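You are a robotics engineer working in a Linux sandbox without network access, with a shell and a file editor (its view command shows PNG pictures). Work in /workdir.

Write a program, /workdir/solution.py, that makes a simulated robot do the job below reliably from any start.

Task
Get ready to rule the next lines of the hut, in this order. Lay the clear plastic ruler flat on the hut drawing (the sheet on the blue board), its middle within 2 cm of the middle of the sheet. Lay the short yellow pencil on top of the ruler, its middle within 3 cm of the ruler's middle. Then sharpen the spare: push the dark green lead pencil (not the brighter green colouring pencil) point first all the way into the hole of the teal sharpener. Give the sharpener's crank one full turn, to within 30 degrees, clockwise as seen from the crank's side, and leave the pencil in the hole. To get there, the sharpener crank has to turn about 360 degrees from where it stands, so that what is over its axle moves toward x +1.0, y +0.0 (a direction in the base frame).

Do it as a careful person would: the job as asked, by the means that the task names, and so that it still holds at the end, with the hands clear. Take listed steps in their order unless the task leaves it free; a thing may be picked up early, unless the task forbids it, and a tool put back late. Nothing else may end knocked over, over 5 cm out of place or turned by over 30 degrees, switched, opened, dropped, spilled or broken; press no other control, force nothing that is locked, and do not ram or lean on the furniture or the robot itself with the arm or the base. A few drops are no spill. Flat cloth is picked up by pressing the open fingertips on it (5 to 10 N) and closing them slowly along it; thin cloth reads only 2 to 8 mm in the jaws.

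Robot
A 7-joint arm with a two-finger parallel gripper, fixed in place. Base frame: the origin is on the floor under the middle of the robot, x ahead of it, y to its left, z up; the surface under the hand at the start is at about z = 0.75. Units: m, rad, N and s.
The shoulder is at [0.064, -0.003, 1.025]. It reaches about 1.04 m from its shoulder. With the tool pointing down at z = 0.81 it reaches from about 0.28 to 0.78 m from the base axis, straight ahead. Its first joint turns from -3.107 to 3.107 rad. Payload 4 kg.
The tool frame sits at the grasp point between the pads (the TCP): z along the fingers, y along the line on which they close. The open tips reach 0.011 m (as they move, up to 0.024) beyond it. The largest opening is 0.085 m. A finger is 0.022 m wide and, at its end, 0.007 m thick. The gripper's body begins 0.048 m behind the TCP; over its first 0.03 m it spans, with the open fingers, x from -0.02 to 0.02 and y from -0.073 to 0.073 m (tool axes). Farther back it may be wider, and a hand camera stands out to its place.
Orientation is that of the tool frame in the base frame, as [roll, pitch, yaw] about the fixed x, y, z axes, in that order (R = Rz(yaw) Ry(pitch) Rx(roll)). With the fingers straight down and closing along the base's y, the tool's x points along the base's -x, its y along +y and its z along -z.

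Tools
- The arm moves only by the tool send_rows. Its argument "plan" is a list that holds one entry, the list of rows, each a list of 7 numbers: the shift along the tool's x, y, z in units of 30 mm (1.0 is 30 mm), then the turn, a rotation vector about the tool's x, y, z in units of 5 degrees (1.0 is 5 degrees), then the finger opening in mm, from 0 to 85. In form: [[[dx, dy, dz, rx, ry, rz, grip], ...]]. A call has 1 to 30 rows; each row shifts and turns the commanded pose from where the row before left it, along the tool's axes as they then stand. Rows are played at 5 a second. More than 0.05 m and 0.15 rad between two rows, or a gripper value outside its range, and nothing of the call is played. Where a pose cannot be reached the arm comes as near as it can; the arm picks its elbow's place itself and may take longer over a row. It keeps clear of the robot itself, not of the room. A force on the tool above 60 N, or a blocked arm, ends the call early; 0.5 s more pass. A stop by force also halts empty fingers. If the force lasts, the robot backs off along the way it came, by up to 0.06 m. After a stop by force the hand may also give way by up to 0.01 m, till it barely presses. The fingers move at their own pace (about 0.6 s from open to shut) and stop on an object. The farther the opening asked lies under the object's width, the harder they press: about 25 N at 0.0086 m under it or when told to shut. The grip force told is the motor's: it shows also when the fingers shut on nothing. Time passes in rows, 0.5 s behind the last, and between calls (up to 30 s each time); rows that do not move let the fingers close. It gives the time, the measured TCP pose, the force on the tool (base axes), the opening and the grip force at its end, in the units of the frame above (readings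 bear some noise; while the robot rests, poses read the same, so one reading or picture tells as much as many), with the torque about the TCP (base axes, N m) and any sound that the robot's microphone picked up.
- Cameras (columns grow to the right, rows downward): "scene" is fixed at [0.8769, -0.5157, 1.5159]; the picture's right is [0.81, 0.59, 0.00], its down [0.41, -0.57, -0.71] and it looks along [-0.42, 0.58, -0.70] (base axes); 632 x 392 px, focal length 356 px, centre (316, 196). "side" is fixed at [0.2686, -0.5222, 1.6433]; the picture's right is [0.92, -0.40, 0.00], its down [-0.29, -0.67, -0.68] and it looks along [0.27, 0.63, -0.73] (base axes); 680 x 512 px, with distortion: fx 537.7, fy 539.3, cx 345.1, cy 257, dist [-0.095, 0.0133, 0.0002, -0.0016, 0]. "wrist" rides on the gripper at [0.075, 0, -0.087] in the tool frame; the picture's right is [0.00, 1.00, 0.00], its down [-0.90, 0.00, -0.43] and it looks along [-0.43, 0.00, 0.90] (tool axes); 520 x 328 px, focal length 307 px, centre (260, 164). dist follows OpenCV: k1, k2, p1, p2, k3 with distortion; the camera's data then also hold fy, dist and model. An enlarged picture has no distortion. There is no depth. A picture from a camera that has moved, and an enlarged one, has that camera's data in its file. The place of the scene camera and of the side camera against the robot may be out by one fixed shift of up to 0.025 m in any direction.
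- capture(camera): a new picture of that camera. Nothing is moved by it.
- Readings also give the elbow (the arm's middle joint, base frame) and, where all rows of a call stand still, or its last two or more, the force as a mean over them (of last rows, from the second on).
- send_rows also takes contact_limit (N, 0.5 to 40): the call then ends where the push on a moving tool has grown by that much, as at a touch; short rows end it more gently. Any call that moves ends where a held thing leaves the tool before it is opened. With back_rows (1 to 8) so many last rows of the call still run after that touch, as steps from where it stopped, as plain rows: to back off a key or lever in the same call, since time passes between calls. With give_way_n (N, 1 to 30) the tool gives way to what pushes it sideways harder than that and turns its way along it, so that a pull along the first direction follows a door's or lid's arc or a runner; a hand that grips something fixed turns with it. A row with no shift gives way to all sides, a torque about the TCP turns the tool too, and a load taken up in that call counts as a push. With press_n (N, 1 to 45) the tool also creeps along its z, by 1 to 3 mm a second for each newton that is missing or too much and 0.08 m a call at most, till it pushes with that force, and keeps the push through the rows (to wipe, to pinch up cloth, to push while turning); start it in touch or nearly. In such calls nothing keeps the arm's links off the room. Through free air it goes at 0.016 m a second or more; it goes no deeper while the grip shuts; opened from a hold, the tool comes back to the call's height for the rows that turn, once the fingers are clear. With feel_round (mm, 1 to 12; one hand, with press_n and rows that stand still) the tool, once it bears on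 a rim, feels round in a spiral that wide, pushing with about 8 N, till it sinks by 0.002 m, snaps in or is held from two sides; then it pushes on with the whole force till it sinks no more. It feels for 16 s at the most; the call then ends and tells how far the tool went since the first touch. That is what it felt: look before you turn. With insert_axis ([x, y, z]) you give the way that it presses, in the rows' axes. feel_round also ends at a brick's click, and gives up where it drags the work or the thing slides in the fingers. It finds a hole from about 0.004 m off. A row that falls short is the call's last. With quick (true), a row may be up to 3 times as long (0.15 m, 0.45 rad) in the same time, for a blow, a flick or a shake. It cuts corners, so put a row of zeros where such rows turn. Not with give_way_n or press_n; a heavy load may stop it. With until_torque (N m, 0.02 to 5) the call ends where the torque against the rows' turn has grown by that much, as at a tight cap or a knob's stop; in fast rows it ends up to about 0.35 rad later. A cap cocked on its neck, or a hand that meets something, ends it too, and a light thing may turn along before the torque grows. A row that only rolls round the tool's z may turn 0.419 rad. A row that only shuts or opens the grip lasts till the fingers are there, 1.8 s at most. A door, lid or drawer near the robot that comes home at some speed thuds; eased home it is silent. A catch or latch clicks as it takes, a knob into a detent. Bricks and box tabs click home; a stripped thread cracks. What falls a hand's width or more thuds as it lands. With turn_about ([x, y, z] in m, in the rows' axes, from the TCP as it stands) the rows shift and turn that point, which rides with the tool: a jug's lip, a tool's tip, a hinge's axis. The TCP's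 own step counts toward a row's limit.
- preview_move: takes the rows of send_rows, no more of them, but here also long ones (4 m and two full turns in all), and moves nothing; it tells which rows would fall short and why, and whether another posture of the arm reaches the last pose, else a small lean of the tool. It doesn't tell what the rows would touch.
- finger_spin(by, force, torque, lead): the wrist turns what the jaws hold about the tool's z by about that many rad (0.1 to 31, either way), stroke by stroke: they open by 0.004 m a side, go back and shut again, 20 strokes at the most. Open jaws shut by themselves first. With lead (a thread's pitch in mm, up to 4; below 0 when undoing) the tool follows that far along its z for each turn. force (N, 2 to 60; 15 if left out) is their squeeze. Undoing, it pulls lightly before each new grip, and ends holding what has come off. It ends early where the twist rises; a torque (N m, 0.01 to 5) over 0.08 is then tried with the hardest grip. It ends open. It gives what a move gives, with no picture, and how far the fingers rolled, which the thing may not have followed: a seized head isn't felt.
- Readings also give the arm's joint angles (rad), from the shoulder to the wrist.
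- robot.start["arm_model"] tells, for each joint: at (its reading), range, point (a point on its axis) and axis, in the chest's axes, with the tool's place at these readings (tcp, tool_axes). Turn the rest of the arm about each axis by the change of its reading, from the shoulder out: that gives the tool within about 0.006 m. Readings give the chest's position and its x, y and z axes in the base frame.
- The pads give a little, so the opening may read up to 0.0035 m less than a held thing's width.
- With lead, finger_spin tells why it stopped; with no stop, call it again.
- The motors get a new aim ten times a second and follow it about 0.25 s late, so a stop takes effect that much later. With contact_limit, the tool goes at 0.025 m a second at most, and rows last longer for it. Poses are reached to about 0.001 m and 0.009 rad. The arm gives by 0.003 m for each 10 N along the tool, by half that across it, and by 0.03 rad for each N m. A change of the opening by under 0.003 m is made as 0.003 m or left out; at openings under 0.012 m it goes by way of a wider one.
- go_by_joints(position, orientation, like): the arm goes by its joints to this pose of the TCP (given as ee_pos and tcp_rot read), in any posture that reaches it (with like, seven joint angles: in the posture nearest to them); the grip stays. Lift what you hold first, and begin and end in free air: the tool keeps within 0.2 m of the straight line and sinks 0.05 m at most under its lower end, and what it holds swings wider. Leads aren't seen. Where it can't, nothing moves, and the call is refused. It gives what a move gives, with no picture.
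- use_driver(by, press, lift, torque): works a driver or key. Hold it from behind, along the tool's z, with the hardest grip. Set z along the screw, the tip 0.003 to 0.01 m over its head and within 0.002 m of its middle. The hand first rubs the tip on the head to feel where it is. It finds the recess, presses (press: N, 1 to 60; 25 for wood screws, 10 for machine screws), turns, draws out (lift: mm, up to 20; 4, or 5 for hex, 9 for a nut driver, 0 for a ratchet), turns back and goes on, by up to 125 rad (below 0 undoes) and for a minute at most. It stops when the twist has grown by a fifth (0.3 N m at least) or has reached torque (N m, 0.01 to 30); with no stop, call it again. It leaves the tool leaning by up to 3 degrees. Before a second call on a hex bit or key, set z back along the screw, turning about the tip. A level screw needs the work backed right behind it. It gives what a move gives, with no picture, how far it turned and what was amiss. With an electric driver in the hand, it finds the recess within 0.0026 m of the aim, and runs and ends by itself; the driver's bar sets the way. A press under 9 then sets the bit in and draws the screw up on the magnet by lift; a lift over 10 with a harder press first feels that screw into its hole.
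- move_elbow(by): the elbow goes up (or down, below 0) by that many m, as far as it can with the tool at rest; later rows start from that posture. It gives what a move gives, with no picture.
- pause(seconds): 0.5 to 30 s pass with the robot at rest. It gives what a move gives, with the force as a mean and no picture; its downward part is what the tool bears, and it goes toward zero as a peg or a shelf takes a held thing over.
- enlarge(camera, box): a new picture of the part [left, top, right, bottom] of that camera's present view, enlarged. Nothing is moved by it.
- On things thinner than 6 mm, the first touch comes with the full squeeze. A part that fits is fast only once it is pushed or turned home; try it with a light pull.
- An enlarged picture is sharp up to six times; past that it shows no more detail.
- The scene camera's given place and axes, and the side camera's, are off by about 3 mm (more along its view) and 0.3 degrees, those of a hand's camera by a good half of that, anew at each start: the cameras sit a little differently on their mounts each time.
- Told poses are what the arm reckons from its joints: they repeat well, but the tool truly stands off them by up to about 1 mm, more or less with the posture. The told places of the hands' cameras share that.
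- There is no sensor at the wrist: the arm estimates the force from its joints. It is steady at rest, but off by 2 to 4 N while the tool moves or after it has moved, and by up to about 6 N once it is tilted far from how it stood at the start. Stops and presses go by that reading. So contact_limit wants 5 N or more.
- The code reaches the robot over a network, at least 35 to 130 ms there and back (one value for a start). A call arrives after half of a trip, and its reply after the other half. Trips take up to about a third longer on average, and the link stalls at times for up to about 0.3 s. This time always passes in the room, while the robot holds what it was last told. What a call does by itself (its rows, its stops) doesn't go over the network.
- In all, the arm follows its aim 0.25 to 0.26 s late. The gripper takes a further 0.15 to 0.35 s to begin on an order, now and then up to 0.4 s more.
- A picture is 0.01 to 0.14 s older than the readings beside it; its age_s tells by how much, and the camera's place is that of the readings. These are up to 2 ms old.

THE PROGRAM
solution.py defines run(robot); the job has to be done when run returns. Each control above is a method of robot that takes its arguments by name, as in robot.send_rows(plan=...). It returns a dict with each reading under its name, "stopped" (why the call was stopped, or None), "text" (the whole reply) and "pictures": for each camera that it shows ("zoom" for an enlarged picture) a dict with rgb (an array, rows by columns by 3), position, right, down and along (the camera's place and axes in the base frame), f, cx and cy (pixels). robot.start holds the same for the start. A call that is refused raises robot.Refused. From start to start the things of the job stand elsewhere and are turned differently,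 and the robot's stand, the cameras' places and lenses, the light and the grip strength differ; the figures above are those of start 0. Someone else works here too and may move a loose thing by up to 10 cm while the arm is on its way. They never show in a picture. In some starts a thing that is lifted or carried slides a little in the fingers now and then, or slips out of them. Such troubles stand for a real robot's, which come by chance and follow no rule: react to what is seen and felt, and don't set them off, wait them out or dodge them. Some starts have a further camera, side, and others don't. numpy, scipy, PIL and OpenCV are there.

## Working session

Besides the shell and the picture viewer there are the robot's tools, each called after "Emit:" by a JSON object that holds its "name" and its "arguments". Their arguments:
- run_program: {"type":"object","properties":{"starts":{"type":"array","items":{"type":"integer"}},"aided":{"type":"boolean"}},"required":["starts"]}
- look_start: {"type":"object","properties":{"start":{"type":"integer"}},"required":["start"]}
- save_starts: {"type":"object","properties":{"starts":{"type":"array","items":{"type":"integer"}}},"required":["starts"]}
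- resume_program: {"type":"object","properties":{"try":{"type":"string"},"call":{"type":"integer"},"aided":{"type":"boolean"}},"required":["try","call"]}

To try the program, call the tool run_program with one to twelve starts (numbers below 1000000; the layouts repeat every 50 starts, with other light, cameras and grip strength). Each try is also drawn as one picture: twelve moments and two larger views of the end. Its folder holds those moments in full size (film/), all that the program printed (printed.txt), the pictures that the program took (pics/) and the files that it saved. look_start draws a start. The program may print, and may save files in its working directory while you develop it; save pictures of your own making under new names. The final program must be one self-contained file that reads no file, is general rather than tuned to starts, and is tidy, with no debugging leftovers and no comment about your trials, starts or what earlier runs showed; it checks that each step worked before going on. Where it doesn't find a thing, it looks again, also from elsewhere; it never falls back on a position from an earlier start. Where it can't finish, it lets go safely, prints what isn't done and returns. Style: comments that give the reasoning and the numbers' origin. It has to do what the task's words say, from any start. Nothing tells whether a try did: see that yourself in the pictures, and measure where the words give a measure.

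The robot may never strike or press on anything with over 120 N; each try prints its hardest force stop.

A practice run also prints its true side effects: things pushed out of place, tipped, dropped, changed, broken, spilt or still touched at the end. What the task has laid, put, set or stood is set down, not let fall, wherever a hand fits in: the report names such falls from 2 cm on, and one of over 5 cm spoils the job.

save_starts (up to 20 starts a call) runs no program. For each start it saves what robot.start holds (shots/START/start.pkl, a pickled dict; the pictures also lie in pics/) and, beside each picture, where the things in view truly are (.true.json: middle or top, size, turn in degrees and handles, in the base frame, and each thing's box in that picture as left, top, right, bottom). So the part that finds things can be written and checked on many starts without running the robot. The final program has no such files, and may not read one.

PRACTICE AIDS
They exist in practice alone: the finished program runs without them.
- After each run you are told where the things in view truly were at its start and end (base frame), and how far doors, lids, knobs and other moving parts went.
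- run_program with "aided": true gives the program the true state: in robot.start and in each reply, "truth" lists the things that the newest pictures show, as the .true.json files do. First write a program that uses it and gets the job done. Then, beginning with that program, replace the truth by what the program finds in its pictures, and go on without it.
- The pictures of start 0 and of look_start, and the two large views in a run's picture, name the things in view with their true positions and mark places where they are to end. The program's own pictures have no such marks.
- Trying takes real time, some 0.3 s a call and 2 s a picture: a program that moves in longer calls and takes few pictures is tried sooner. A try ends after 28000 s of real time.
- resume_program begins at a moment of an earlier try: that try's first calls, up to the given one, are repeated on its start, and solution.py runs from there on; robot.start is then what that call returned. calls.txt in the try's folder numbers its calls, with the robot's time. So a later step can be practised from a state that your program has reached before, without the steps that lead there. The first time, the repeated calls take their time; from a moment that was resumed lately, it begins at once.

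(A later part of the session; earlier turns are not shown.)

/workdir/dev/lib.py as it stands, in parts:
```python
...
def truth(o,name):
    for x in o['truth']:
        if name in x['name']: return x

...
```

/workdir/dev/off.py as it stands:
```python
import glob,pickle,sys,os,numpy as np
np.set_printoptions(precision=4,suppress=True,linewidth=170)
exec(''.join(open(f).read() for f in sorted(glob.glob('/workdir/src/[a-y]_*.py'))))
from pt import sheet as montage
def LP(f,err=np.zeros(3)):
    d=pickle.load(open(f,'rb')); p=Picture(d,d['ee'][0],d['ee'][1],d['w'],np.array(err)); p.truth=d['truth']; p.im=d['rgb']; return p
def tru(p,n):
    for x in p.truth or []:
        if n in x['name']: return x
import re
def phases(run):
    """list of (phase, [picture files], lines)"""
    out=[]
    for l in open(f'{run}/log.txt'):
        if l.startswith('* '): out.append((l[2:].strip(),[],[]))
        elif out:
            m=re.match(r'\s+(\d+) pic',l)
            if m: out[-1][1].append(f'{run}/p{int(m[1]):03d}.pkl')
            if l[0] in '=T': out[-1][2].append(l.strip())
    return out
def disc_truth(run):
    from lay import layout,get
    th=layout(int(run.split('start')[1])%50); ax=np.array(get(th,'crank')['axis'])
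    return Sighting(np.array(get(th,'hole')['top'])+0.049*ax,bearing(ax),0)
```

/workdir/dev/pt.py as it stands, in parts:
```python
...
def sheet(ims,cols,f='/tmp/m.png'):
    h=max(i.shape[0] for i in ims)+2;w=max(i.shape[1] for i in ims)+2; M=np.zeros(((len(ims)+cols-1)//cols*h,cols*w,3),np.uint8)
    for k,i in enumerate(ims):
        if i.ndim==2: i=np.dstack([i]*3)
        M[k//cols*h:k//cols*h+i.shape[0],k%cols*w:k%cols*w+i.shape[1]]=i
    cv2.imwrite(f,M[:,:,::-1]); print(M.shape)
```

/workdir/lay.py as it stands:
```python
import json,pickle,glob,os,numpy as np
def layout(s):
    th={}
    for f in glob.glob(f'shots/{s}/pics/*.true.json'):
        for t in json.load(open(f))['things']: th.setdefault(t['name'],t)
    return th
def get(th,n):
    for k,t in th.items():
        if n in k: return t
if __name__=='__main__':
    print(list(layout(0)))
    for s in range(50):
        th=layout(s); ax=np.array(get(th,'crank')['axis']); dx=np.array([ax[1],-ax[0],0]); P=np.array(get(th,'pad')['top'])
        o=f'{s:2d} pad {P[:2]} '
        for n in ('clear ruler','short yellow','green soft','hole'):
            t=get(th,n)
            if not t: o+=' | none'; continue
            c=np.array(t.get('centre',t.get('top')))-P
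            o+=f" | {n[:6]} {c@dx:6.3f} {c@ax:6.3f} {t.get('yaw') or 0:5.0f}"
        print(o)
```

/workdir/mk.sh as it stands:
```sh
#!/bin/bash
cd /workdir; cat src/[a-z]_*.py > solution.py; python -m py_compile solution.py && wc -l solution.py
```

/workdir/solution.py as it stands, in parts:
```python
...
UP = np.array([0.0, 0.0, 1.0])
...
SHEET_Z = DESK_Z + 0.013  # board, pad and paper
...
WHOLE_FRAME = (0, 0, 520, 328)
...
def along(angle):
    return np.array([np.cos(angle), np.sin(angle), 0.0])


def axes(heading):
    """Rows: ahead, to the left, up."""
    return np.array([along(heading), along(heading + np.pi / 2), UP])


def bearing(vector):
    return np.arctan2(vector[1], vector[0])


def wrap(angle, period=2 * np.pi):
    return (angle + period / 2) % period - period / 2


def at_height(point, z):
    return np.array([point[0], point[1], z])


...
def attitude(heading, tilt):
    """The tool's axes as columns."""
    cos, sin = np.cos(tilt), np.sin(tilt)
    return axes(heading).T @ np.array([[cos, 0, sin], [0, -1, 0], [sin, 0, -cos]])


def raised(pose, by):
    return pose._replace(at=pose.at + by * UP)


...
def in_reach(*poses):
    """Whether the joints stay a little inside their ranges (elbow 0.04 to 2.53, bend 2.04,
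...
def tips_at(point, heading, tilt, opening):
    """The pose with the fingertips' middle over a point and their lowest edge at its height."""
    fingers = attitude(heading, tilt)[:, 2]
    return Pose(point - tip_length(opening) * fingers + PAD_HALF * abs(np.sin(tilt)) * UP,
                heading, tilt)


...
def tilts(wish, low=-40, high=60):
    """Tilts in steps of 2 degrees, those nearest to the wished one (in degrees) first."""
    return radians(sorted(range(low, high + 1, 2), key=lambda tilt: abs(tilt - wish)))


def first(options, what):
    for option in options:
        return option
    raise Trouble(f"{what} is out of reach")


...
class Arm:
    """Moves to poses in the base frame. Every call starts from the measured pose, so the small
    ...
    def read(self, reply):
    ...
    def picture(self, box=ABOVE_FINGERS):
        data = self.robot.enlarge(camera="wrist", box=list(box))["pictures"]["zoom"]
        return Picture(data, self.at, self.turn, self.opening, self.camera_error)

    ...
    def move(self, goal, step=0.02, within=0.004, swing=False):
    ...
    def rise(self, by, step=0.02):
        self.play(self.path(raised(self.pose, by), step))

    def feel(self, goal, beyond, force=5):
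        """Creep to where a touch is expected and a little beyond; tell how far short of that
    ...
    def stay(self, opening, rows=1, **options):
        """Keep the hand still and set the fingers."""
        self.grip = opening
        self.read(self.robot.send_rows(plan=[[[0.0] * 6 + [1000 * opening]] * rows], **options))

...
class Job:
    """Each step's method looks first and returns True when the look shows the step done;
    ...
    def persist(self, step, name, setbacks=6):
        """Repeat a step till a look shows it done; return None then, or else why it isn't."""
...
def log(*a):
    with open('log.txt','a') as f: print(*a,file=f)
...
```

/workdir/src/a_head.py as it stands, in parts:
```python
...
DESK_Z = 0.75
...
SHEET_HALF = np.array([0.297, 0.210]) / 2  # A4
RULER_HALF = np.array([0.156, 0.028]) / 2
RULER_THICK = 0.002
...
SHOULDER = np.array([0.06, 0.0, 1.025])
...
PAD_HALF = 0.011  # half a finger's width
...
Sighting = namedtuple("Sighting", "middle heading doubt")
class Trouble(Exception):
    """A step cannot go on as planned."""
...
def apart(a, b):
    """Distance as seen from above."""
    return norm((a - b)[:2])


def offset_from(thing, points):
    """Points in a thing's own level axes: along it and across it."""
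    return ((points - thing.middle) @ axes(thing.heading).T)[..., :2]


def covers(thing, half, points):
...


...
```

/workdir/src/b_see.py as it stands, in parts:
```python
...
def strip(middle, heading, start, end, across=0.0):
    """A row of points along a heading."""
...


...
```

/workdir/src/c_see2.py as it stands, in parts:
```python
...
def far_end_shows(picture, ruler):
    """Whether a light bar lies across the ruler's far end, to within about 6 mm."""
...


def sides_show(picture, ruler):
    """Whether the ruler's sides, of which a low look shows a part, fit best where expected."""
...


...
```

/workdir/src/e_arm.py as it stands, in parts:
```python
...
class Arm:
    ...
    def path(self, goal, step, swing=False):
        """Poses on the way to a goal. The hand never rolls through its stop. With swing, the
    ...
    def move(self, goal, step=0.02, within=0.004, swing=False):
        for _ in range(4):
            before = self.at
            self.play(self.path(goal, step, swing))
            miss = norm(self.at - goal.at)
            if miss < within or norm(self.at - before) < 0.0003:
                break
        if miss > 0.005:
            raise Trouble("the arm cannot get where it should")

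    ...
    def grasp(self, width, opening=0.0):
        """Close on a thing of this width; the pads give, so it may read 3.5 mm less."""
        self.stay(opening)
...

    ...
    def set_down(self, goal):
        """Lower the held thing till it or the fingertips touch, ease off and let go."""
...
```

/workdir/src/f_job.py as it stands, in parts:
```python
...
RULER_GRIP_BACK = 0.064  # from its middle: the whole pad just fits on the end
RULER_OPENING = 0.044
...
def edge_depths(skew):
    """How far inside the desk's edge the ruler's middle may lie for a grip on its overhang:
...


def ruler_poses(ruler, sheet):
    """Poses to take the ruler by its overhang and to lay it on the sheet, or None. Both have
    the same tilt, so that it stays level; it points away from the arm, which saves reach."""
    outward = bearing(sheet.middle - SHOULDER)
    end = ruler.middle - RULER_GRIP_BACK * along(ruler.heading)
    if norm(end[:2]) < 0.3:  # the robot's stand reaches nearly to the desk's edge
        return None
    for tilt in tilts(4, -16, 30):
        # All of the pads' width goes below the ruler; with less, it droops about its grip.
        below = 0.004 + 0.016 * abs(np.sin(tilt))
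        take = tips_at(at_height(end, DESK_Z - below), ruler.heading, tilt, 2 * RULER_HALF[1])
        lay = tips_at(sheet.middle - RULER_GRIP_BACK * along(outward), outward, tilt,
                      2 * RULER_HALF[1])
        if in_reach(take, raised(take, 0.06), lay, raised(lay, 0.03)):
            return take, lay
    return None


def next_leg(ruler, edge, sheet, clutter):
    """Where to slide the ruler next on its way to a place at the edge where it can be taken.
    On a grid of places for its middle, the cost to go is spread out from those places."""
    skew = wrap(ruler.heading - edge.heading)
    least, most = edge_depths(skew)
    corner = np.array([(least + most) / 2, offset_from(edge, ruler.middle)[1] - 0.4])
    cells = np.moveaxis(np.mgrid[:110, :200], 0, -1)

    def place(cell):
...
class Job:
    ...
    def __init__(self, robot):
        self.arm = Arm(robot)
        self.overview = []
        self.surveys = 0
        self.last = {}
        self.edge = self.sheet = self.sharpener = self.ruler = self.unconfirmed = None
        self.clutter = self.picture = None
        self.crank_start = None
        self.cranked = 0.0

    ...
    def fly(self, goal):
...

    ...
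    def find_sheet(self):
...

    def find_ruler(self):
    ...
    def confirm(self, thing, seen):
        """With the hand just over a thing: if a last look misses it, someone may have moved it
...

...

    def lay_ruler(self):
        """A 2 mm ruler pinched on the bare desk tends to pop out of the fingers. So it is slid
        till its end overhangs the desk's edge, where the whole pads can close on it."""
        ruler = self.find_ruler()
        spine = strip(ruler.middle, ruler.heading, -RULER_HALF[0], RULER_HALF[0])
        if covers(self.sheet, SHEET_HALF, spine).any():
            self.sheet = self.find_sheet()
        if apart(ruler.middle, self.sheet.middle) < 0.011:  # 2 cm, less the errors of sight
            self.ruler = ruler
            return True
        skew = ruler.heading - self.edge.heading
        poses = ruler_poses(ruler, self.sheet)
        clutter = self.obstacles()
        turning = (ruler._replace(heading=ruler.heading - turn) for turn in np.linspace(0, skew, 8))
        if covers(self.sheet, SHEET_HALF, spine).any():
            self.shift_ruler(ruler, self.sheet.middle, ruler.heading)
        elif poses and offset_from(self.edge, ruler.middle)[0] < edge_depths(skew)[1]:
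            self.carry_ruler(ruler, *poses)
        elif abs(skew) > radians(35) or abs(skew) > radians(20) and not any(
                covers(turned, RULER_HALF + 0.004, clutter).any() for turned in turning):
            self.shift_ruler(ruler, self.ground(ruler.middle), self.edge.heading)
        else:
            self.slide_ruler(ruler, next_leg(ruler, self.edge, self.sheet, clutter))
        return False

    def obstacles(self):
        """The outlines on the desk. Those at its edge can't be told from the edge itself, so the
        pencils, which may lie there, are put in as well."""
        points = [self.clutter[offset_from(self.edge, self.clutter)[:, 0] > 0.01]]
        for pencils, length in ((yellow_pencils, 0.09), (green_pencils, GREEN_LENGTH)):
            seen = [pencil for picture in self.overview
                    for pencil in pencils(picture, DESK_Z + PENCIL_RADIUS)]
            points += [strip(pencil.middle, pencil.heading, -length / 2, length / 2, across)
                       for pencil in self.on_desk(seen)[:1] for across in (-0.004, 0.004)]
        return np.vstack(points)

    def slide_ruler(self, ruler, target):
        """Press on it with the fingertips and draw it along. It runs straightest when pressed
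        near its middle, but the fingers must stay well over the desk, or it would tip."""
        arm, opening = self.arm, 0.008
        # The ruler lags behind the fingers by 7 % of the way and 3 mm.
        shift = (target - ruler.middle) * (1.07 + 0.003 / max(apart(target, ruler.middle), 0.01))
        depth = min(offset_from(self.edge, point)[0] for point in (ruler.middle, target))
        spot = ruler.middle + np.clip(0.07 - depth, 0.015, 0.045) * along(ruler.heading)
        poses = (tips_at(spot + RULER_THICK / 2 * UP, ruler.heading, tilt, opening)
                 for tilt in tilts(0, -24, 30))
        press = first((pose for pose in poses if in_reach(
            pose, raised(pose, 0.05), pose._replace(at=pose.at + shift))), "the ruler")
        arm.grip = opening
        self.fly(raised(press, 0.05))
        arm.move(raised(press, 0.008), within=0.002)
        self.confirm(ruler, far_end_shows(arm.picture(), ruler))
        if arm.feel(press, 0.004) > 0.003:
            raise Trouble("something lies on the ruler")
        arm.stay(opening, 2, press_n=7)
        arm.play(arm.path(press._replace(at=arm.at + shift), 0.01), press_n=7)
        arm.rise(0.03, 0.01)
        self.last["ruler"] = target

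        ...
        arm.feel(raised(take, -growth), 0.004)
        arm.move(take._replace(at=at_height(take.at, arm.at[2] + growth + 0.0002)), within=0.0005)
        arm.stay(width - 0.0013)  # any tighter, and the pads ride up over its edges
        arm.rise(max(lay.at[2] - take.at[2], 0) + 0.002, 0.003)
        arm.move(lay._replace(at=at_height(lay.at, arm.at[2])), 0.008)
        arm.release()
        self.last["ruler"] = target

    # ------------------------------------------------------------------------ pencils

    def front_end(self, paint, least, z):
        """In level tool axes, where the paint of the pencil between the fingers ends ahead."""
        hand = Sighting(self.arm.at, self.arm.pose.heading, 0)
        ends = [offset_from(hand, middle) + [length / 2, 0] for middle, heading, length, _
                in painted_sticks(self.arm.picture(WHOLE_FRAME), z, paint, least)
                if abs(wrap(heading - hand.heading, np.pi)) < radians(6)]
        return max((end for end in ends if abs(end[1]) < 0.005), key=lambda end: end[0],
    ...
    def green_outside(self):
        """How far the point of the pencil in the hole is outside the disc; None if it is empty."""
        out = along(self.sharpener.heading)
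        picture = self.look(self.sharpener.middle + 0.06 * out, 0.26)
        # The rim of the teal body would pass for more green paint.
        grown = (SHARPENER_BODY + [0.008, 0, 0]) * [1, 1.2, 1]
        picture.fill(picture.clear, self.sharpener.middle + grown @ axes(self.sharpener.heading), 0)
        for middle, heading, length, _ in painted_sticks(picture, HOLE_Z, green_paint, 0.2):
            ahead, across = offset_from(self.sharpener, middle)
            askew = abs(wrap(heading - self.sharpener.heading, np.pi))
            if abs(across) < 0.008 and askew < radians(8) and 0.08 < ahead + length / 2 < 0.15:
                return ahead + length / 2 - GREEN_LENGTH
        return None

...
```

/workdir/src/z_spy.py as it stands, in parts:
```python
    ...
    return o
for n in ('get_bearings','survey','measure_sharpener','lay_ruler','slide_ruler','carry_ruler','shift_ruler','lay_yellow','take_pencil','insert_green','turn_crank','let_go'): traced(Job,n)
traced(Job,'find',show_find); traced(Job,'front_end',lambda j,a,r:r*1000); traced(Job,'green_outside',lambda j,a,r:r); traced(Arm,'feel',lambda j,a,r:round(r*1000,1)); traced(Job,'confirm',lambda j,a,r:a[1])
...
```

```bash
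cd /workdir && cat > dev/x7.py <<'E'

BANK=[0.0]; _att=attitude
def play(self, poses, grips=None, **options):
    at, turn, rows = self.at, self.turn, []
    for k,pose in enumerate(poses):
        following = attitude(pose.heading, pose.tilt)@Rotation.from_rotvec([BANK[0],0,0]).as_matrix()
        twist = Rotation.from_matrix(turn.T @ following).as_rotvec()
        if grips is not None: self.grip=grips[k]
        rows.append(np.r_[turn.T @ (pose.at - at) / 0.03, twist / radians(5), 1000 * self.grip].tolist())
        at, turn = pose.at, following
    reply = self.robot.send_rows(plan=[rows], **options); self.read(reply); return not reply['stopped']
Arm.play=play
def _run(robot):
    global JOB
    job=Job(robot); arm=job.arm; T=lambda n:next(v for k,(v,t) in robot.truth.items() if n in k)
    D=lambda:[t for k,(v,t) in robot.truth.items() if 'drawing' in k][0]
    def P():
        c=np.array(D()['own_corners']); return np.array(T('ruler')[0])*1000,c.mean(0)*1000,T('ruler')[1],np.degrees(bearing(c[1]-c[0])),np.array(T('pad')[0])*1000
    def RH():
        c,h=np.array(T('ruler')[0]),radians(T('ruler')[1]); b=bearing(c); return c,wrap(h-b,np.pi)+b
    arm.picture(WHOLE_FRAME)
    for theta,n,step,L in TRIALS:
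        c,h=RH(); th=radians(theta); d=along(h+th); hh=h+wrap(th+np.pi/2,np.pi)
        g=(0.017+0.011*abs(np.cos(th)))/abs(np.sin(th))+0.0035; op0=g-0.007
        anchor=at_height(c,SHEET_Z+0.0015)-0.02*along(h)-g*d
        ops=np.linspace(op0,op0+L,int(L/0.0035)+1)
        try:
            opts=([tips_at(anchor+(o+0.007)/2*d,hh,t,o) for o in ops] for t in tilts(0,-10,40))
            Q=first((q for q in opts if in_reach(raised(q[0],0.02),q[-1])),'x'); p=Q[0]; arm.grip=op0
            side=np.sign(attitude(p.heading,p.tilt)[:,1]@d)
            BANK[0]=-side*step/(g+L/2)
            s0=P(); arm.move(raised(p,0.02),0.03); arm.move(raised(p,0.006),0.005,within=0.001); s=arm.feel(p,0.004)
            hd=(arm.turn[:,1]*side)[2]*g*1000
            arm.stay(op0,2,press_n=n); off=arm.at-p.at; tq=np.array(robot.o['ft_torque'])@np.cross(d,UP)
            arm.play([q._replace(at=q.at+off) for q in Q[1:]]+[Q[-1]._replace(at=Q[-1].at+off)],list(ops[1:])+[ops[-1]],press_n=n); w=arm.opening; top=D().get('top_z')
            arm.rise(0.02,0.007); BANK[0]=0
        except Trouble: BANK[0]=0; arm.rise(0.02); continue
        s1=P(); f=lambda v:(v@axes(bearing(d)).T)[:2].round(0)
        log('TROUBLE',f'th {theta} n {n} step {step} tilt {np.degrees(p.tilt):.0f} touch {s*1000:.1f} hd {hd:.1f} tq {tq:.2f} open {(w-op0)*1000:.0f} ruler',f(s1[0]-s0[0]),s1[2]-s0[2],'paper',f(s1[1]-s0[1]),round(s1[3]-s0[3]),'pad',f(s1[4]-s0[4]),top,D().get('top_z'))
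TRIALS=[(90,10,0.0015,0.025),(-90,10,0.0015,0.025),(140,10,0.0015,0.025),(-140,10,0.0025,0.025),(40,7,0.0025,0.025),(-40,7,0.0015,0.025),(90,7,0.0005,0.025),(-90,14,0.0025,0.025)]
E
./mk.sh; cat dev/x7.py >> solution.py
```

```text
1390 solution.py
```

Emit:
{"name": "resume_program", "arguments": {"try": "020_start232", "call": 84, "aided": true}}

```text
start 232: the program ran to its end; ended at 243 s after 59 calls; force stops 0; side effects: ruler is still touched; picture: runs/036_start232/film.png
truly, at the start (base frame, m): clear ruler middle [0.477, 0.299, 0.751], turned 0.0 degrees; green writing pad top [0.61, 0.498, 0.763], turned -90.0 degrees; short yellow pencil middle [0.385, 0.748, 0.754], turned -90.0 degrees; green soft lead pencil middle [0.403, 0.213, 0.754], turned 40.0 degrees; hole of the pencil sharpener top [0.6, -0.196, 0.824], turned -90.0 degrees; sharpener crank middle [0.6, -0.247, 0.8], turned to 0.0 degrees (shut 0.0, open 360.0); long set square middle [0.549, -0.066, 0.751], turned -86.0 degrees; shavings drawer middle [0.6, -0.186, 0.768], slid to 0.0 (shut 0.0, open 0.05); even-sided set square middle [0.633, 0.064, 0.751], turned -86.0 degrees; white eraser middle [0.53, 0.245, 0.756], turned -65.0 degrees; green wax crayon middle [0.783, -0.086, 0.759], turned 0.0 degrees; red wax crayon middle [0.783, -0.04, 0.759], turned -2.0 degrees; protractor middle [0.636, 0.197, 0.751], turned -98.0 degrees; yellow wax crayon middle [0.787, -0.063, 0.759], turned 2.0 degrees; brown wax crayon middle [0.783, -0.132, 0.759], turned 2.0 degrees; blue wax crayon middle [0.787, -0.109, 0.759], turned -2.0 degrees
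truly, at the end (base frame, m): clear ruler middle [0.551, 0.495, 0.775], turned -66.0 degrees; green writing pad top [0.611, 0.501, 0.763], turned -90.0 degrees; short yellow pencil middle [0.385, 0.748, 0.754], turned -90.0 degrees; green soft lead pencil middle [0.403, 0.213, 0.754], turned 40.0 degrees; hole of the pencil sharpener top [0.6, -0.196, 0.824], turned -90.0 degrees; sharpener crank middle [0.6, -0.247, 0.8], turned to 0.0 degrees (shut 0.0, open 360.0); drawing of the hut middle [0.588, 0.474, 0.763], its own corners [[0.491, 0.32, 0.759], [0.764, 0.433, 0.765], [0.685, 0.627, 0.763], [0.411, 0.514, 0.75]], 100% lying open; green writing pad middle [0.611, 0.501, 0.761], turned 93.0 degrees; blue lap board middle [0.618, 0.499, 0.755], turned 91.0 degrees; white eraser middle [0.53, 0.245, 0.756], turned -65.0 degrees; protractor middle [0.636, 0.197, 0.751], turned -98.0 degrees; blank sheet of paper middle [0.865, 0.47, 0.75], its own corners [[0.756, 0.616, 0.75], [0.764, 0.319, 0.75], [0.974, 0.324, 0.75], [0.966, 0.621, 0.75]], 100% lying open; dish of green paint middle [0.84, 0.715, 0.759], turned -90.0 degrees; dish of red paint middle [0.8, 0.775, 0.759], turned -90.0 degrees; art brush middle [0.555, 0.9, 0.755], turned -88.0 degrees; art brush middle [0.515, 0.9, 0.755], turned -91.0 degrees
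truly, parts that move: sharpener crank turns from 0 (shut) to 360 (open) degrees: 0 at the start, 0 to 0 on the way, 0 at the end; shavings drawer slides from 0 (shut) to 50 (open) mm: 0 at the start, 0 to 0 on the way, 0 at the end; lamp shade turns from -50 (shut) to 50 (open) degrees: -0 at the start, -0 to -0 on the way, -0 at the end
```

```bash
cd /workdir && grep TROUBLE runs/036_start232/log.txt | cut -c9-200
```

```text
th 90 n 10 step 0.0015 tilt 2 touch -0.1 hd 1.1 tq -0.51 open 26 ruler [ 3. -3.] -2.0 paper [-1. -2.] 0 pad [0. 0.] 0.763 0.763
th -90 n 10 step 0.0015 tilt 2 touch -0.3 hd 1.0 tq 0.43 open 25 ruler [ 9. -0.] 6.0 paper [1. 0.] 0 pad [0. 0.] 0.775 0.774
th 140 n 10 step 0.0015 tilt 8 touch 0.0 hd 1.2 tq -0.41 open 27 ruler [18. -0.] 1.0 paper [-1.  2.] 3 pad [0. 0.] 0.78 0.788
th -140 n 10 step 0.0025 tilt 2 touch 0.1 hd 1.5 tq 0.13 open 24 ruler [-3. -1.] -100.0 paper [ 28. -14.] -62 pad [0. 0.] 0.772 0.771
th 40 n 7 step 0.0025 tilt 6 touch -0.3 hd 1.6 tq -0.30 open 27 ruler [-12.   0.] 82.0 paper [ 2. -3.] -2 pad [0. 0.] 0.771 0.771
th -40 n 7 step 0.0015 tilt 0 touch -0.1 hd 1.1 tq 0.23 open 26 ruler [-33.  -1.] 1.0 paper [3. 2.] 1 pad [2. 1.] 0.771 0.771
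th 90 n 7 step 0.0005 tilt 0 touch 5.5 hd 0.0 tq -0.80 open 24 ruler [2. 9.] -49.0 paper [3. 9.] -4 pad [ 4. -3.] 0.771 0.77
th -90 n 14 step 0.0025 tilt 0 touch 1.0 hd 1.9 tq 0.56 open 26 ruler [ 6. -9.] -48.0 paper [0. 2.] -3 pad [ 3. -0.] 0.769 0.77
```

```bash
cd /workdir && cat /tmp/t.py | head -40; cat src/[a-f]_*.py > dev/cur.py; cd dev; python - <<'E'
import json,glob,numpy as np,collections
from cur import *
def things(s):
    out={}
    for f in glob.glob(f'../shots/{s}/pics/*.true.json'):
        T=json.load(open(f))
        if isinstance(T,dict): T=next(v for v in T.values() if isinstance(v,list))
        for t in T:
            if 'writing pad' in t['name'] and 'top' not in t: continue
            out[t['name']]=t
    return out
G=collections.defaultdict(list)
for s in range(50):
    T=things(s); p=T['green writing pad']; G[(tuple(np.round(p['top'][:2],2).tolist()),p['yaw'])].append((s,T))
for (c,yaw),L in sorted(G.items()):
    e=radians(yaw+90); mid=at_height(np.array(c)-0.005*along(e)[:2],SHEET_Z); out=bearing(mid-SHOULDER); row=[]
    for th in (0,10,20,30,40):
        h=e+radians(th)
        def mt(pt,op,up): return next((round(np.degrees(t)) for t in tilts(0,0,50) if in_reach(tips_at(pt,h,t,op),raised(tips_at(pt,h,t,op),up))),None)
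        row.append((th,mt(mid-0.064*along(h),0.028,0.03),mt(mid+0.002*UP,0.008,0.025)))
    Y=[]
    for s,T in L:
        y=T.get('short yellow pencil')
        if not y: continue
        Y.append(max((round(np.degrees(t)) for t in tilts(0,-20,50) for a in (0,np.pi) if in_reach(*(raised(tips_at(at_height(y['centre'],DESK_Z),radians(y['yaw'])+a,t,0.008),u) for u in (0,0.06)))),default=None))
    print(c,round(np.degrees(out-e)),row,'yellow max tilt',sorted(Y,key=lambda v:v or -99)[:5])
E
```

```text
import sys,time; sys.path[:0]=['dev','.']
from off import *
from lay import layout,get
rng=np.random.default_rng(0); ims=[]
def box(T,half):
    return np.vstack([strip(T.middle,T.heading+k*np.pi/2,-half[k%2]*f,half[k%2]*f,half[1-k%2]) for k in range(4) for f in (1,.96,.93)])
for s in range(50):
    th=layout(s); ax=np.array(get(th,'crank')['axis']); hn=bearing(ax); dx=along(hn-np.pi/2); pad=np.array(get(th,'pad')['top']); S=Sighting(pad-0.005*dx+0.002*ax,hn,0)
    T={n:Sighting(np.array(get(th,n)['centre']),radians(get(th,n)['yaw']),0) for n in ('clear ruler','short yellow','green soft')}
    edge=Sighting(at_height((pad@dx-0.41)*dx,DESK_Z),hn-np.pi/2,0)
    cl=np.vstack([box(S,SHEET_HALF+.003),box(T['short yellow'],(.043,.004)),box(T['green soft'],(.075,.004)),box(Sighting(pad-0.08*dx-0.253*ax,hn-np.pi/2-radians(65),0),(.018,.01)),box(Sighting(pad-0.06*dx-0.54*ax,hn,0),(.09,.04))])
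    r=T['clear ruler']; path=[r]; t=time.time()
    for k in range(8):
        lo,hi=edge_depths(r.heading-edge.heading); P=ruler_poses(r,S)
        if P and offset_from(edge,r.middle)[0]<hi: break
        to=next_leg(r,edge,S,cl); d=to-r.middle; r=r._replace(middle=r.middle+d*rng.uniform(.97,1.03)); path.append(r)
    def clear(c): return norm(np.maximum(np.abs(offset_from(c,cl))-RULER_HALF,0),axis=1).min()
    m=min([clear(a._replace(middle=a.middle+(b.middle-a.middle)*k)) for a,b in zip(path,path[1:]) for k in np.linspace(0,1,20)]+[9])
    print(f'{s}: legs {len(path)-1} tilt {np.degrees(P[0].tilt):.0f} clear {clear(path[0])*1000:.0f}->{m*1000:.0f} {(time.time()-t)/max(1,len(path)-1):.1f}s',end=' | ' if s%4<3 else '\n')
    im=np.zeros((150,300,3),np.uint8); px=lambda p:(lambda o:np.c_[240-o[:,1]*300,130-o[:,0]*300].astype(int))(offset_from(edge,np.atleast_2d(p)))
    for q in px(cl): cv2.circle(im,tuple(q.tolist()),0,(255,255,255))
    for c in path:
        for q in px(box(c,RULER_HALF)): cv2.circle(im,tuple(q.tolist()),0,(255,80,0))
    cv2.line(im,(0,130),(300,130),(0,90,255)); cv2.putText(im,str(s),(2,12),0,.4,(0,255,0)); ims.append(im[:,:260])
montage(ims,6)
(0.61, 0.4) 36 [(0, 0, 0), (10, 0, 0), (20, 0, 0), (30, 0, 0), (40, 0, 0)] yellow max tilt [50, 50, 50, 50, 50]
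(0.61, 0.45) 40 [(0, 0, 0), (10, 0, 0), (20, 0, 0), (30, 0, 0), (40, 0, 0)] yellow max tilt [50, 50, 50]
(0.61, 0.5) 43 [(0, 0, 6), (10, 0, 6), (20, 0, 6), (30, 0, 6), (40, 0, 4)] yellow max tilt [50, 50, 50, 50, 50]
(0.61, 0.55) 45 [(0, 4, 16), (10, 2, 14), (20, 2, 12), (30, 0, 12), (40, 0, 10)] yellow max tilt [50, 50, 50, 50, 50]
(0.66, 0.5) 40 [(0, 4, 14), (10, 2, 14), (20, 2, 12), (30, 0, 12), (40, 0, 12)] yellow max tilt [50, 50, 50]
(0.66, 0.55) 43 [(0, 14, 24), (10, 10, 20), (20, 8, 18), (30, 6, 18), (40, 6, 18)] yellow max tilt [48, 50, 50, 50, 50]
(0.66, 0.65) 48 [(0, 42, None), (10, 28, 42), (20, 24, 34), (30, 20, 32), (40, 18, 30)] yellow max tilt [50, 50, 50]
(0.92, -0.01) 45 [(0, 28, 40), (10, 20, 32), (20, 18, 28), (30, 16, 26), (40, 14, 26)] yellow max tilt [50, 50, 50]
```

```bash
cd /workdir && cp -r src src_bak_022 && cat dev/ed.py && cat > /tmp/p.py <<'E'
import sys; sys.path.insert(0,'dev')
from ed import *
F='src/f_job.py'
s=open(F).read()
def cut(a,b,new):
    global s
    i=s.index(a); j=s.index(b,i); s=s[:i]+new+s[j:]
cut('def ruler_poses(','def next_leg(','''def across(sheet):
    """The heading of the sheet's short sides, away from the arm."""
    outward = bearing(sheet.middle - SHOULDER)
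    return outward + wrap(sheet.heading + np.pi / 2 - outward, np.pi)


def lay_heading(sheet):
    """Straight across the sheet, or as near to that as lets the hand reach its middle."""
    for heading in np.linspace(across(sheet), bearing(sheet.middle - SHOULDER), 5):
        if in_reach(tips_at(sheet.middle + 0.025 * UP, heading, radians(25), 0.008)):
            break
    return heading


def ruler_poses(ruler, sheet, back=RULER_GRIP_BACK, deepest=0.0, slope=0.0):
    """Poses to take the ruler so far behind its middle and to lay it on the sheet, or None.
    Their tilts differ by the slope at which it lies, so that it arrives level."""
    spot, heading = ruler.middle - back * along(ruler.heading), lay_heading(sheet)
    if norm(spot[:2]) < 0.3:  # the robot's stand reaches nearly to the desk's edge
        return None
    for tilt in tilts(4, -16, 32):
        # All of the pads' width goes below the ruler; with less, it droops about its grip.
        z = max(DESK_Z - 0.004 - 0.016 * abs(np.sin(tilt)), deepest)
        take = tips_at(at_height(spot, z), ruler.heading, tilt + slope, 2 * RULER_HALF[1])
        lay = tips_at(sheet.middle - back * along(heading), heading, tilt, 2 * RULER_HALF[1])
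        if in_reach(take, raised(take, 0.06), lay, raised(lay, 0.03)):
            return take, lay
    return None


def poses_off_board(ruler, sheet):
    """The same for a ruler that fell onto the board or leans on something. The fingers go down
    to the desk beside the paper, as near to the ruler's middle as they can: on the paper they
    would only ruck it up. None if less than 6 mm of the ruler's end can be had that way."""
    fingers = np.array(list(product((-PAD_HALF, PAD_HALF), np.linspace(-0.029, 0.029, 5), [0])))
    backs = [back for back in np.arange(0.016, RULER_HALF[0] + 0.006, 0.002)
             if not covers(sheet, SHEET_HALF + 0.002, ruler.middle
                           + (fingers - [back, 0, 0]) @ axes(ruler.heading)).any()]
    if not backs:
        return None
    # The board's edge is 5 mm inside the paper's. With its middle off it, the ruler leans.
    spine = strip(ruler.middle, ruler.heading, 0, RULER_HALF[0])
    borne = spine[covers(sheet, SHEET_HALF - 0.005, spine)]
    lever = apart(borne[0], ruler.middle) if len(borne) else 0
    slope = (SHEET_Z - DESK_Z) / (RULER_HALF[0] + lever) if lever else 0
    back = np.clip(RULER_GRIP_BACK, backs[0], backs[0] + 0.006)
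    return ruler_poses(ruler, sheet, back, DESK_Z + 0.0005, slope)


def room_to_turn(ruler, edge, clutter):
    """Where the ruler's middle should go, within 4 cm, for it to sweep the least clutter as
    it turns square to the edge; and how much clutter that still is."""
    def swept(place):
        return sum(covers(Sighting(ruler.middle + share * (place - ruler.middle),
                                   ruler.heading + share * (edge.heading - ruler.heading), 0),
                          RULER_HALF + 0.004, clutter).sum() for share in np.linspace(0, 1, 8))

    aside = (ruler.middle + 0.04 * along(angle) for angle in radians(range(0, 360, 45)))
    place = min([ruler.middle] + [at for at in aside if offset_from(edge, at)[0] > 0.05], key=swept)
    return place, swept(place)


''')
cut('    def lay_ruler(self):','    def obstacles(self):','''    def lay_ruler(self):
        """The rounded fingertips ride over a 2 mm ruler on the bare desk. So it is slid till
        its end overhangs the desk's edge, where the whole pads can close on it."""
        ruler = self.find_ruler()
        propped, self.propped = self.propped, False
        spine = strip(ruler.middle, ruler.heading, -RULER_HALF[0], RULER_HALF[0])
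        if propped or covers(self.sheet, SHEET_HALF - 0.005, spine).any():
            self.sheet = self.find_sheet()
            if apart(ruler.middle, self.sheet.middle) < 0.022:  # 2 cm, and the error of sight
                self.ruler = ruler
                return True
            poses = poses_off_board(ruler, self.sheet)
            if poses is None:
                raise Trouble("the ruler fell where it cannot be taken")
            self.carry_ruler(ruler, *poses, slack=0.012)
            return False
        skew = ruler.heading - self.edge.heading
        poses = ruler_poses(ruler, self.sheet)
        if poses and offset_from(self.edge, ruler.middle)[0] < edge_depths(skew)[1]:
            self.carry_ruler(ruler, *poses, slack=0.002)
            return False
        clutter = self.obstacles()
        place, swept = room_to_turn(ruler, self.edge, clutter)
        if abs(skew) > radians(30 if swept else 18):
            self.slide_ruler(ruler, place, -skew)
        else:
            self.slide_ruler(ruler, next_leg(ruler, self.edge, self.sheet, clutter))
        return False

''')
cut('    def slide_ruler(self','    # ------------------------------------------------------------------------ pencils','''    def slide_ruler(self, ruler, target, turn=0.0):
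        """Press on it with the fingertips and draw it along. It runs straightest when pressed
        near its middle, but the fingers must stay well over the desk, or it would tip. It
        turns only when pressed at an end, and then by 60 % of what the hand turns."""
        arm, opening = self.arm, 0.008
        # The ruler lags behind the fingers by 7 % of the way and 3 mm.
        shift = (target - ruler.middle) * (1.07 + 0.003 / max(apart(target, ruler.middle), 0.01))
        depth = min(offset_from(self.edge, point)[0] for point in (ruler.middle, target))
        ahead = RULER_GRIP_BACK if turn else np.clip(0.07 - depth, 0.015, 0.045)
        turned = ruler.heading + np.clip(turn / 0.6, -0.8, 0.8)
        top = ruler.middle + RULER_THICK / 2 * UP
        options = ((tips_at(top + ahead * along(ruler.heading), ruler.heading, tilt, opening),
                    tips_at(top + shift + ahead * along(turned), turned, tilt, opening))
                   for tilt in tilts(0, -24, 30))
        press, end = first(((press, end) for press, end in options
                            if in_reach(press, raised(press, 0.05), end)), "the ruler")
        arm.grip = opening
        self.fly(raised(press, 0.05))
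        arm.move(raised(press, 0.012), within=0.002)
        if not turn:
            self.confirm(ruler, far_end_shows(arm.picture(), ruler))
        if arm.feel(press, 0.004) > 0.003:
            self.propped = True
            raise Trouble("the ruler does not lie flat")
        arm.stay(opening, 2, press_n=7)
        arm.play(arm.path(raised(end, (arm.at - press.at)[2]), 0.01), press_n=7)
        arm.rise(0.03, 0.01)
        self.last["ruler"] = target

    def carry_ruler(self, ruler, take, lay, slack):
        """Slack: how much too early the fingers may meet something on their way down."""
        arm = self.arm
        arm.grip = RULER_OPENING
        self.fly(raised(take, 0.06))
        arm.move(raised(take, 0.02), within=0.001)
        self.confirm(ruler, sides_show(arm.picture(WHOLE_FRAME), ruler))
        if arm.feel(take, 0) > slack:
            raise Trouble("the fingers do not get down beside the ruler")
        arm.grasp(2 * RULER_HALF[1])
        # 4 cm up clears the board and what lies about, even if the far end should sag.
        arm.rise(0.04, 0.007)
        over = lay._replace(at=at_height(lay.at, arm.at[2]))
        # It comes in over the sheet's long edge: should it fall, its end then still sticks out
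        # beside the paper, on all but the last 4 cm, and can be taken again.
        inward = along(across(self.sheet))
        if (over.at - arm.at) @ inward > 0.1:
            arm.move(over._replace(at=over.at - 0.1 * inward), 0.025, within=0.01, swing=True)
        arm.move(over, 0.025)
        arm.set_down(lay)
        self.last["ruler"] = self.sheet.middle

''')
s=s.replace("        self.crank_start = None\n","        self.propped = False\n        self.crank_start = None\n")
s=s.replace("for across in (-0.004, 0.004)]","for aside in (-0.004, 0.004)]").replace("length / 2, length / 2, across)\n                       for pencil","length / 2, length / 2, aside)\n                       for pencil")
s=s.replace("ahead, across = offset_from(self.sharpener, middle)","ahead, aside = offset_from(self.sharpener, middle)").replace("if abs(across) < 0.008 and askew","if abs(aside) < 0.008 and askew")
s=s.replace("def across(sheet)","def short_way(sheet)").replace("across(sheet)","short_way(sheet)").replace("across(self.sheet)","short_way(self.sheet)")
open(F,'w').write(s)
E
python /tmp/p.py; sed -i "s/'shift_ruler',//" src/z_spy.py; sed -i 's/if miss > 0.005:/if miss > max(within, 0.005):/' src/e_arm.py; grep -n "across" src/f_job.py; ./mk.sh; python -c "import solution"; cp /tmp/t.py dev/plan_test.py; cat dev/off.py | head -12
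```

```text
def sub(f,a,b):
    f='/workdir/src/'+f; s=open(f).read(); assert s.count(a)==1,(f,s.count(a),a); open(f,'w').write(s.replace(a,b))
def between(f,a,b,new):
    f='/workdir/src/'+f; s=open(f).read(); i=s.index(a); j=s.index(b,i); open(f,'w').write(s[:i]+new+s[j:])
23:    """Straight across the sheet, or as near to that as lets the hand reach its middle."""
1429 solution.py
import glob,pickle,sys,os,numpy as np
np.set_printoptions(precision=4,suppress=True,linewidth=170)
exec(''.join(open(f).read() for f in sorted(glob.glob('/workdir/src/[a-y]_*.py'))))
from pt import sheet as montage
def LP(f,err=np.zeros(3)):
    d=pickle.load(open(f,'rb')); p=Picture(d,d['ee'][0],d['ee'][1],d['w'],np.array(err)); p.truth=d['truth']; p.im=d['rgb']; return p
def tru(p,n):
    for x in p.truth or []:
        if n in x['name']: return x
import re
def phases(run):
    """list of (phase, [picture files], lines)"""
```

```bash
cd /workdir && python dev/plan_test.py 2>&1 | sed -E 's/ [0-9.]+s//g; s/legs //g; s/tilt /t/g; s/clear //g' | tr '\n' '|' | fold -w 200
```

```text
0: 2 t4 87->87 | 1: 1 t4 121->121 | 2: 2 t14 109->109 | 3: 1 t4 74->74|4: 3 t14 14->14 | 5: 2 t4 123->123 | 6: 1 t4 61->56 | 7: 2 t14 48->48|8: 1 t14 70->70 | 9: 1 t14 160->160 | 10: 2 t4 31->31 | 11:
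 2 t14 28->28|12: 2 t14 32->32 | 13: 1 t14 47->47 | 14: 1 t14 102->102 | 15: 2 t4 46->46|16: 2 t4 29->28 | 17: 2 t4 149->149 | 18: 2 t4 29->29 | 19: 1 t4 129->129|20: 1 t14 94->94 | 21: 1 t4 186->186 
| 22: 2 t4 22->22 | 23: 2 t14 78->78|24: 3 t18 62->26 | 25: 1 t4 19->19 | 26: 1 t14 66->66 | 27: 1 t4 83->83|28: 2 t4 19->19 | 29: 1 t4 152->152 | 30: 6 t4 37->15 | 31: 2 t4 36->36|32: 3 t4 19->19 | 3
3: 2 t4 72->72 | 34: 1 t14 50->50 | 35: 2 t4 81->81|36: 2 t4 75->75 | 37: 1 t4 158->158 | 38: 1 t14 87->87 | 39: 2 t4 20->20|40: 2 t4 72->72 | 41: 2 t18 22->22 | 42: 2 t4 27->27 | 43: 1 t4 115->115|44
: 1 t4 111->75 | 45: 1 t14 46->46 | 46: 3 t4 23->23 | 47: 1 t14 60->60|48: 2 t18 35->35 | 49: 1 t4 50->50 | (1368, 1572, 3)|
```

```bash
cd /workdir && cat > dev/inj_ruler.py <<'E'

_move=Arm.move; DROPS=[]
def mv(self,goal,step=0.02,within=0.004,swing=False):
    if step==0.025 and self.held_width and self.held_width>0.02 and DROPS:
        want,twist=DROPS[0]; P=self.path(goal,step/6,swing)
        r=np.array(next(v for k,(v,t) in self.robot.truth.items() if 'ruler' in k)[0]); back=(r-self.at)@along(self.pose.heading)
        p=next((p for p in P if (p.at+back*along(p.heading)-JOB.sheet.middle)@along(short_way(JOB.sheet))>want),None)
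        if p is not None:
            DROPS.pop(0); log('TROUBLE DROP',want,twist)
            _move(self,p._replace(heading=p.heading+radians(twist)),step,0.004,swing); self.held_width=None; self.stay(0.045); self.stay(0.0); raise Trouble('injected slip')
    return _move(self,goal,step,within,swing)
Arm.move=mv
def _run(robot):
    rng=np.random.default_rng(int(abs(robot.start['ee_pos'][0])*1e4))
    job=Job(robot); job.persist(job.get_bearings,'sheet'); job.persist(job.measure_sharpener,'sharpener')
    DROPS.extend([(rng.uniform(-0.3,-0.24),rng.choice([-45,35,60])),(rng.uniform(-0.18,-0.12),0),(rng.uniform(-0.1,-0.06),0),(rng.uniform(-0.05,-0.038),0)])
    log('TROUBLE RESULT',job.persist(job.lay_ruler,'ruler',14))
E
./mk.sh; cat dev/inj_ruler.py >> solution.py
```

```text
1429 solution.py
```

Emit:
{"name": "run_program", "arguments": {"starts": [202,203,206,241], "aided": true}}

```text
start 202: the program ran to its end; ended at 307 s after 199 calls; force stops 0; side effects: none; picture: runs/037_start202/film.png
truly, at the start (base frame, m): clear ruler middle [0.399, 0.182, 0.751], turned 0.0 degrees; green writing pad top [0.66, 0.548, 0.763], turned -90.0 degrees; short yellow pencil middle [0.377, 0.524, 0.754], turned -90.0 degrees; green soft lead pencil middle [0.455, -0.078, 0.754], turned 104.0 degrees; hole of the pencil sharpener top [0.65, -0.146, 0.824], turned -90.0 degrees; sharpener crank middle [0.65, -0.197, 0.8], turned to 0.0 degrees (shut 0.0, open 360.0); white eraser middle [0.58, 0.295, 0.756], turned -65.0 degrees
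truly, at the end (base frame, m): clear ruler middle [0.652, 0.55, 0.764], turned 2.0 degrees; green writing pad top [0.66, 0.548, 0.763], turned -90.0 degrees; short yellow pencil middle [0.375, 0.526, 0.754], turned -95.0 degrees; green soft lead pencil middle [0.455, -0.078, 0.754], turned 104.0 degrees; hole of the pencil sharpener top [0.65, -0.146, 0.824], turned -90.0 degrees; sharpener crank middle [0.65, -0.197, 0.8], turned to 0.0 degrees (shut 0.0, open 360.0); white eraser middle [0.58, 0.295, 0.756], turned -65.0 degrees; drawing of the hut middle [0.653, 0.552, 0.763], its own corners [[0.76, 0.405, 0.763], [0.756, 0.701, 0.763], [0.546, 0.699, 0.763], [0.55, 0.402, 0.763]], 100% lying open; green writing pad middle [0.66, 0.548, 0.761], turned 93.0 degrees; protractor middle [0.686, 0.247, 0.751], turned -98.0 degrees; blue lap board middle [0.668, 0.549, 0.755], turned 91.0 degrees
truly, parts that move: sharpener crank turns from 0 (shut) to 360 (open) degrees: 0 at the start, 0 to 0 on the way, 0 at the end; shavings drawer slides from 0 (shut) to 50 (open) mm: 0 at the start, 0 to 0 on the way, 0 at the end; ink pad lid turns from 0 (shut) to 170 (open) degrees: 170 at the start, 170 to 170 on the way, 170 at the end

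start 203: the program ran to its end; ended at 294 s after 188 calls; force stops 0; side effects: none; picture: runs/037_start203/film.png
truly, at the start (base frame, m): clear ruler middle [0.356, 0.345, 0.751], turned 0.0 degrees; green writing pad top [0.61, 0.548, 0.763], turned -90.0 degrees; short yellow pencil middle [0.27, 0.511, 0.754], turned -90.0 degrees; green soft lead pencil middle [0.511, 0.166, 0.754], turned -52.0 degrees; hole of the pencil sharpener top [0.6, -0.146, 0.824], turned -90.0 degrees; sharpener crank middle [0.6, -0.197, 0.8], turned to 0.0 degrees (shut 0.0, open 360.0); white eraser middle [0.53, 0.295, 0.756], turned -65.0 degrees; lamp shade middle [0.634, 0.592, 1.272], turned to -0.0 degrees (shut -50.0, open 50.0)
truly, at the end (base frame, m): clear ruler middle [0.605, 0.55, 0.764], turned 0.0 degrees; green writing pad top [0.61, 0.548, 0.763], turned -90.0 degrees; short yellow pencil middle [0.27, 0.511, 0.754], turned -90.0 degrees; green soft lead pencil middle [0.511, 0.166, 0.754], turned -52.0 degrees; hole of the pencil sharpener top [0.6, -0.146, 0.824], turned -90.0 degrees; sharpener crank middle [0.6, -0.197, 0.8], turned to 0.0 degrees (shut 0.0, open 360.0); lamp shade middle [0.634, 0.592, 1.272], turned to -0.0 degrees (shut -50.0, open 50.0); white eraser middle [0.53, 0.295, 0.756], turned -65.0 degrees; drawing of the hut middle [0.605, 0.55, 0.763], its own corners [[0.71, 0.401, 0.763], [0.71, 0.698, 0.763], [0.5, 0.699, 0.763], [0.5, 0.402, 0.763]], 100% lying open; green writing pad middle [0.61, 0.548, 0.761], turned 93.0 degrees; protractor middle [0.636, 0.247, 0.751], turned -98.0 degrees; blue lap board middle [0.618, 0.549, 0.755], turned 91.0 degrees
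truly, parts that move: sharpener crank turns from 0 (shut) to 360 (open) degrees: 0 at the start, 0 to 0 on the way, 0 at the end; lamp shade turns from -50 (shut) to 50 (open) degrees: -0 at the start, -0 to -0 on the way, -0 at the end; shavings drawer slides from 0 (shut) to 50 (open) mm: 0 at the start, 0 to 0 on the way, 0 at the end; ink pad lid turns from 0 (shut) to 170 (open) degrees: 170 at the start, 170 to 170 on the way, 170 at the end

start 206: the program ran to its end; ended at 279 s after 177 calls; force stops 0; side effects: none; picture: runs/037_start206/film.png
truly, at the start (base frame, m): clear ruler middle [0.342, 0.417, 0.751], turned 0.0 degrees; green writing pad top [0.61, 0.398, 0.763], turned -90.0 degrees; short yellow pencil middle [0.236, 0.53, 0.754], turned -90.0 degrees; green soft lead pencil middle [0.345, -0.243, 0.754], turned -135.0 degrees; hole of the pencil sharpener top [0.6, -0.296, 0.824], turned -90.0 degrees; sharpener crank middle [0.6, -0.347, 0.8], turned to 0.0 degrees (shut 0.0, open 360.0); white eraser middle [0.53, 0.145, 0.756], turned -65.0 degrees; drawing of the hut middle [0.605, 0.4, 0.763], its own corners [[0.71, 0.252, 0.763], [0.71, 0.549, 0.763], [0.5, 0.548, 0.763], [0.5, 0.251, 0.763]], 100% lying open; green writing pad middle [0.61, 0.398, 0.761], turned 93.0 degrees; lamp shade middle [0.634, 0.442, 1.272], turned to -0.0 degrees (shut -50.0, open 50.0); blue lap board middle [0.618, 0.399, 0.755], turned 91.0 degrees
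truly, at the end (base frame, m): clear ruler middle [0.606, 0.401, 0.764], turned 0.0 degrees; green writing pad top [0.61, 0.398, 0.763], turned -90.0 degrees; short yellow pencil middle [0.236, 0.53, 0.754], turned -90.0 degrees; green soft lead pencil middle [0.345, -0.243, 0.754], turned -135.0 degrees; hole of the pencil sharpener top [0.6, -0.296, 0.824], turned -90.0 degrees; sharpener crank middle [0.6, -0.347, 0.8], turned to 0.0 degrees (shut 0.0, open 360.0); lamp shade middle [0.634, 0.442, 1.272], turned to -0.0 degrees (shut -50.0, open 50.0); drawing of the hut middle [0.604, 0.4, 0.763], its own corners [[0.708, 0.251, 0.763], [0.71, 0.548, 0.763], [0.5, 0.549, 0.763], [0.498, 0.252, 0.763]], 100% lying open; green writing pad middle [0.61, 0.398, 0.761], turned 93.0 degrees; blue lap board middle [0.618, 0.399, 0.755], turned 91.0 degrees; white eraser middle [0.53, 0.145, 0.756], turned -65.0 degrees
truly, parts that move: sharpener crank turns from 0 (shut) to 360 (open) degrees: 0 at the start, 0 to 0 on the way, 0 at the end; lamp shade turns from -50 (shut) to 50 (open) degrees: -0 at the start, -0 to -0 on the way, -0 at the end; shavings drawer slides from 0 (shut) to 50 (open) mm: 0 at the start, 0 to 0 on the way, 0 at the end; ink pad lid turns from 0 (shut) to 170 (open) degrees: 170 at the start, 170 to 170 on the way, 170 at the end; watercolour box lid turns from 0 (shut) to 115 (open) degrees: 115 at the start, 115 to 115 on the way, 115 at the end

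start 241: the program ran to its end; ended at 264 s after 169 calls; force stops 0; side effects: clear ruler was let fall 4 cm into its place; picture: runs/037_start241/film.png
truly, at the start (base frame, m): clear ruler middle [0.447, 0.573, 0.751], turned 0.0 degrees; green writing pad top [0.66, 0.648, 0.763], turned -90.0 degrees; short yellow pencil middle [0.472, 0.654, 0.754], turned -90.0 degrees; green soft lead pencil middle [0.385, 0.261, 0.754], turned -167.0 degrees; hole of the pencil sharpener top [0.65, -0.046, 0.824], turned -90.0 degrees; sharpener crank middle [0.65, -0.097, 0.8], turned to 0.0 degrees (shut 0.0, open 360.0)
truly, at the end (base frame, m): clear ruler middle [0.591, 0.647, 0.764], turned 48.0 degrees; green writing pad top [0.66, 0.648, 0.763], turned -90.0 degrees; short yellow pencil middle [0.468, 0.653, 0.754], turned -83.0 degrees; green soft lead pencil middle [0.385, 0.261, 0.754], turned -167.0 degrees; hole of the pencil sharpener top [0.65, -0.046, 0.824], turned -90.0 degrees; sharpener crank middle [0.65, -0.097, 0.8], turned to 0.0 degrees (shut 0.0, open 360.0); white eraser middle [0.58, 0.395, 0.756], turned -65.0 degrees; lamp shade middle [0.684, 0.692, 1.272], turned to -0.0 degrees (shut -50.0, open 50.0); protractor middle [0.686, 0.347, 0.751], turned -98.0 degrees; drawing of the hut middle [0.655, 0.65, 0.763], its own corners [[0.76, 0.501, 0.763], [0.76, 0.798, 0.763], [0.55, 0.798, 0.763], [0.55, 0.501, 0.763]], 100% lying open; green writing pad middle [0.66, 0.648, 0.761], turned 93.0 degrees; blue lap board middle [0.668, 0.649, 0.755], turned 91.0 degrees; even-sided set square middle [0.683, 0.214, 0.751], turned -86.0 degrees
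truly, parts that move: sharpener crank turns from 0 (shut) to 360 (open) degrees: 0 at the start, 0 to 0 on the way, 0 at the end; right table drawer slides from 0 (shut) to 320 (open) mm: 0 at the start, 0 to 0 on the way, 0 at the end; shavings drawer slides from 0 (shut) to 50 (open) mm: 0 at the start, 0 to 0 on the way, 0 at the end; ink pad lid turns from 0 (shut) to 170 (open) degrees: 170 at the start, 170 to 170 on the way, 170 at the end; dial turns from 0 (shut) to 355 (open) degrees: 0 at the start, 0 to 0 on the way, 0 at the end; lamp shade turns from -50 (shut) to 50 (open) degrees: -0 at the start, -0 to -0 on the way, -0 at the end
```

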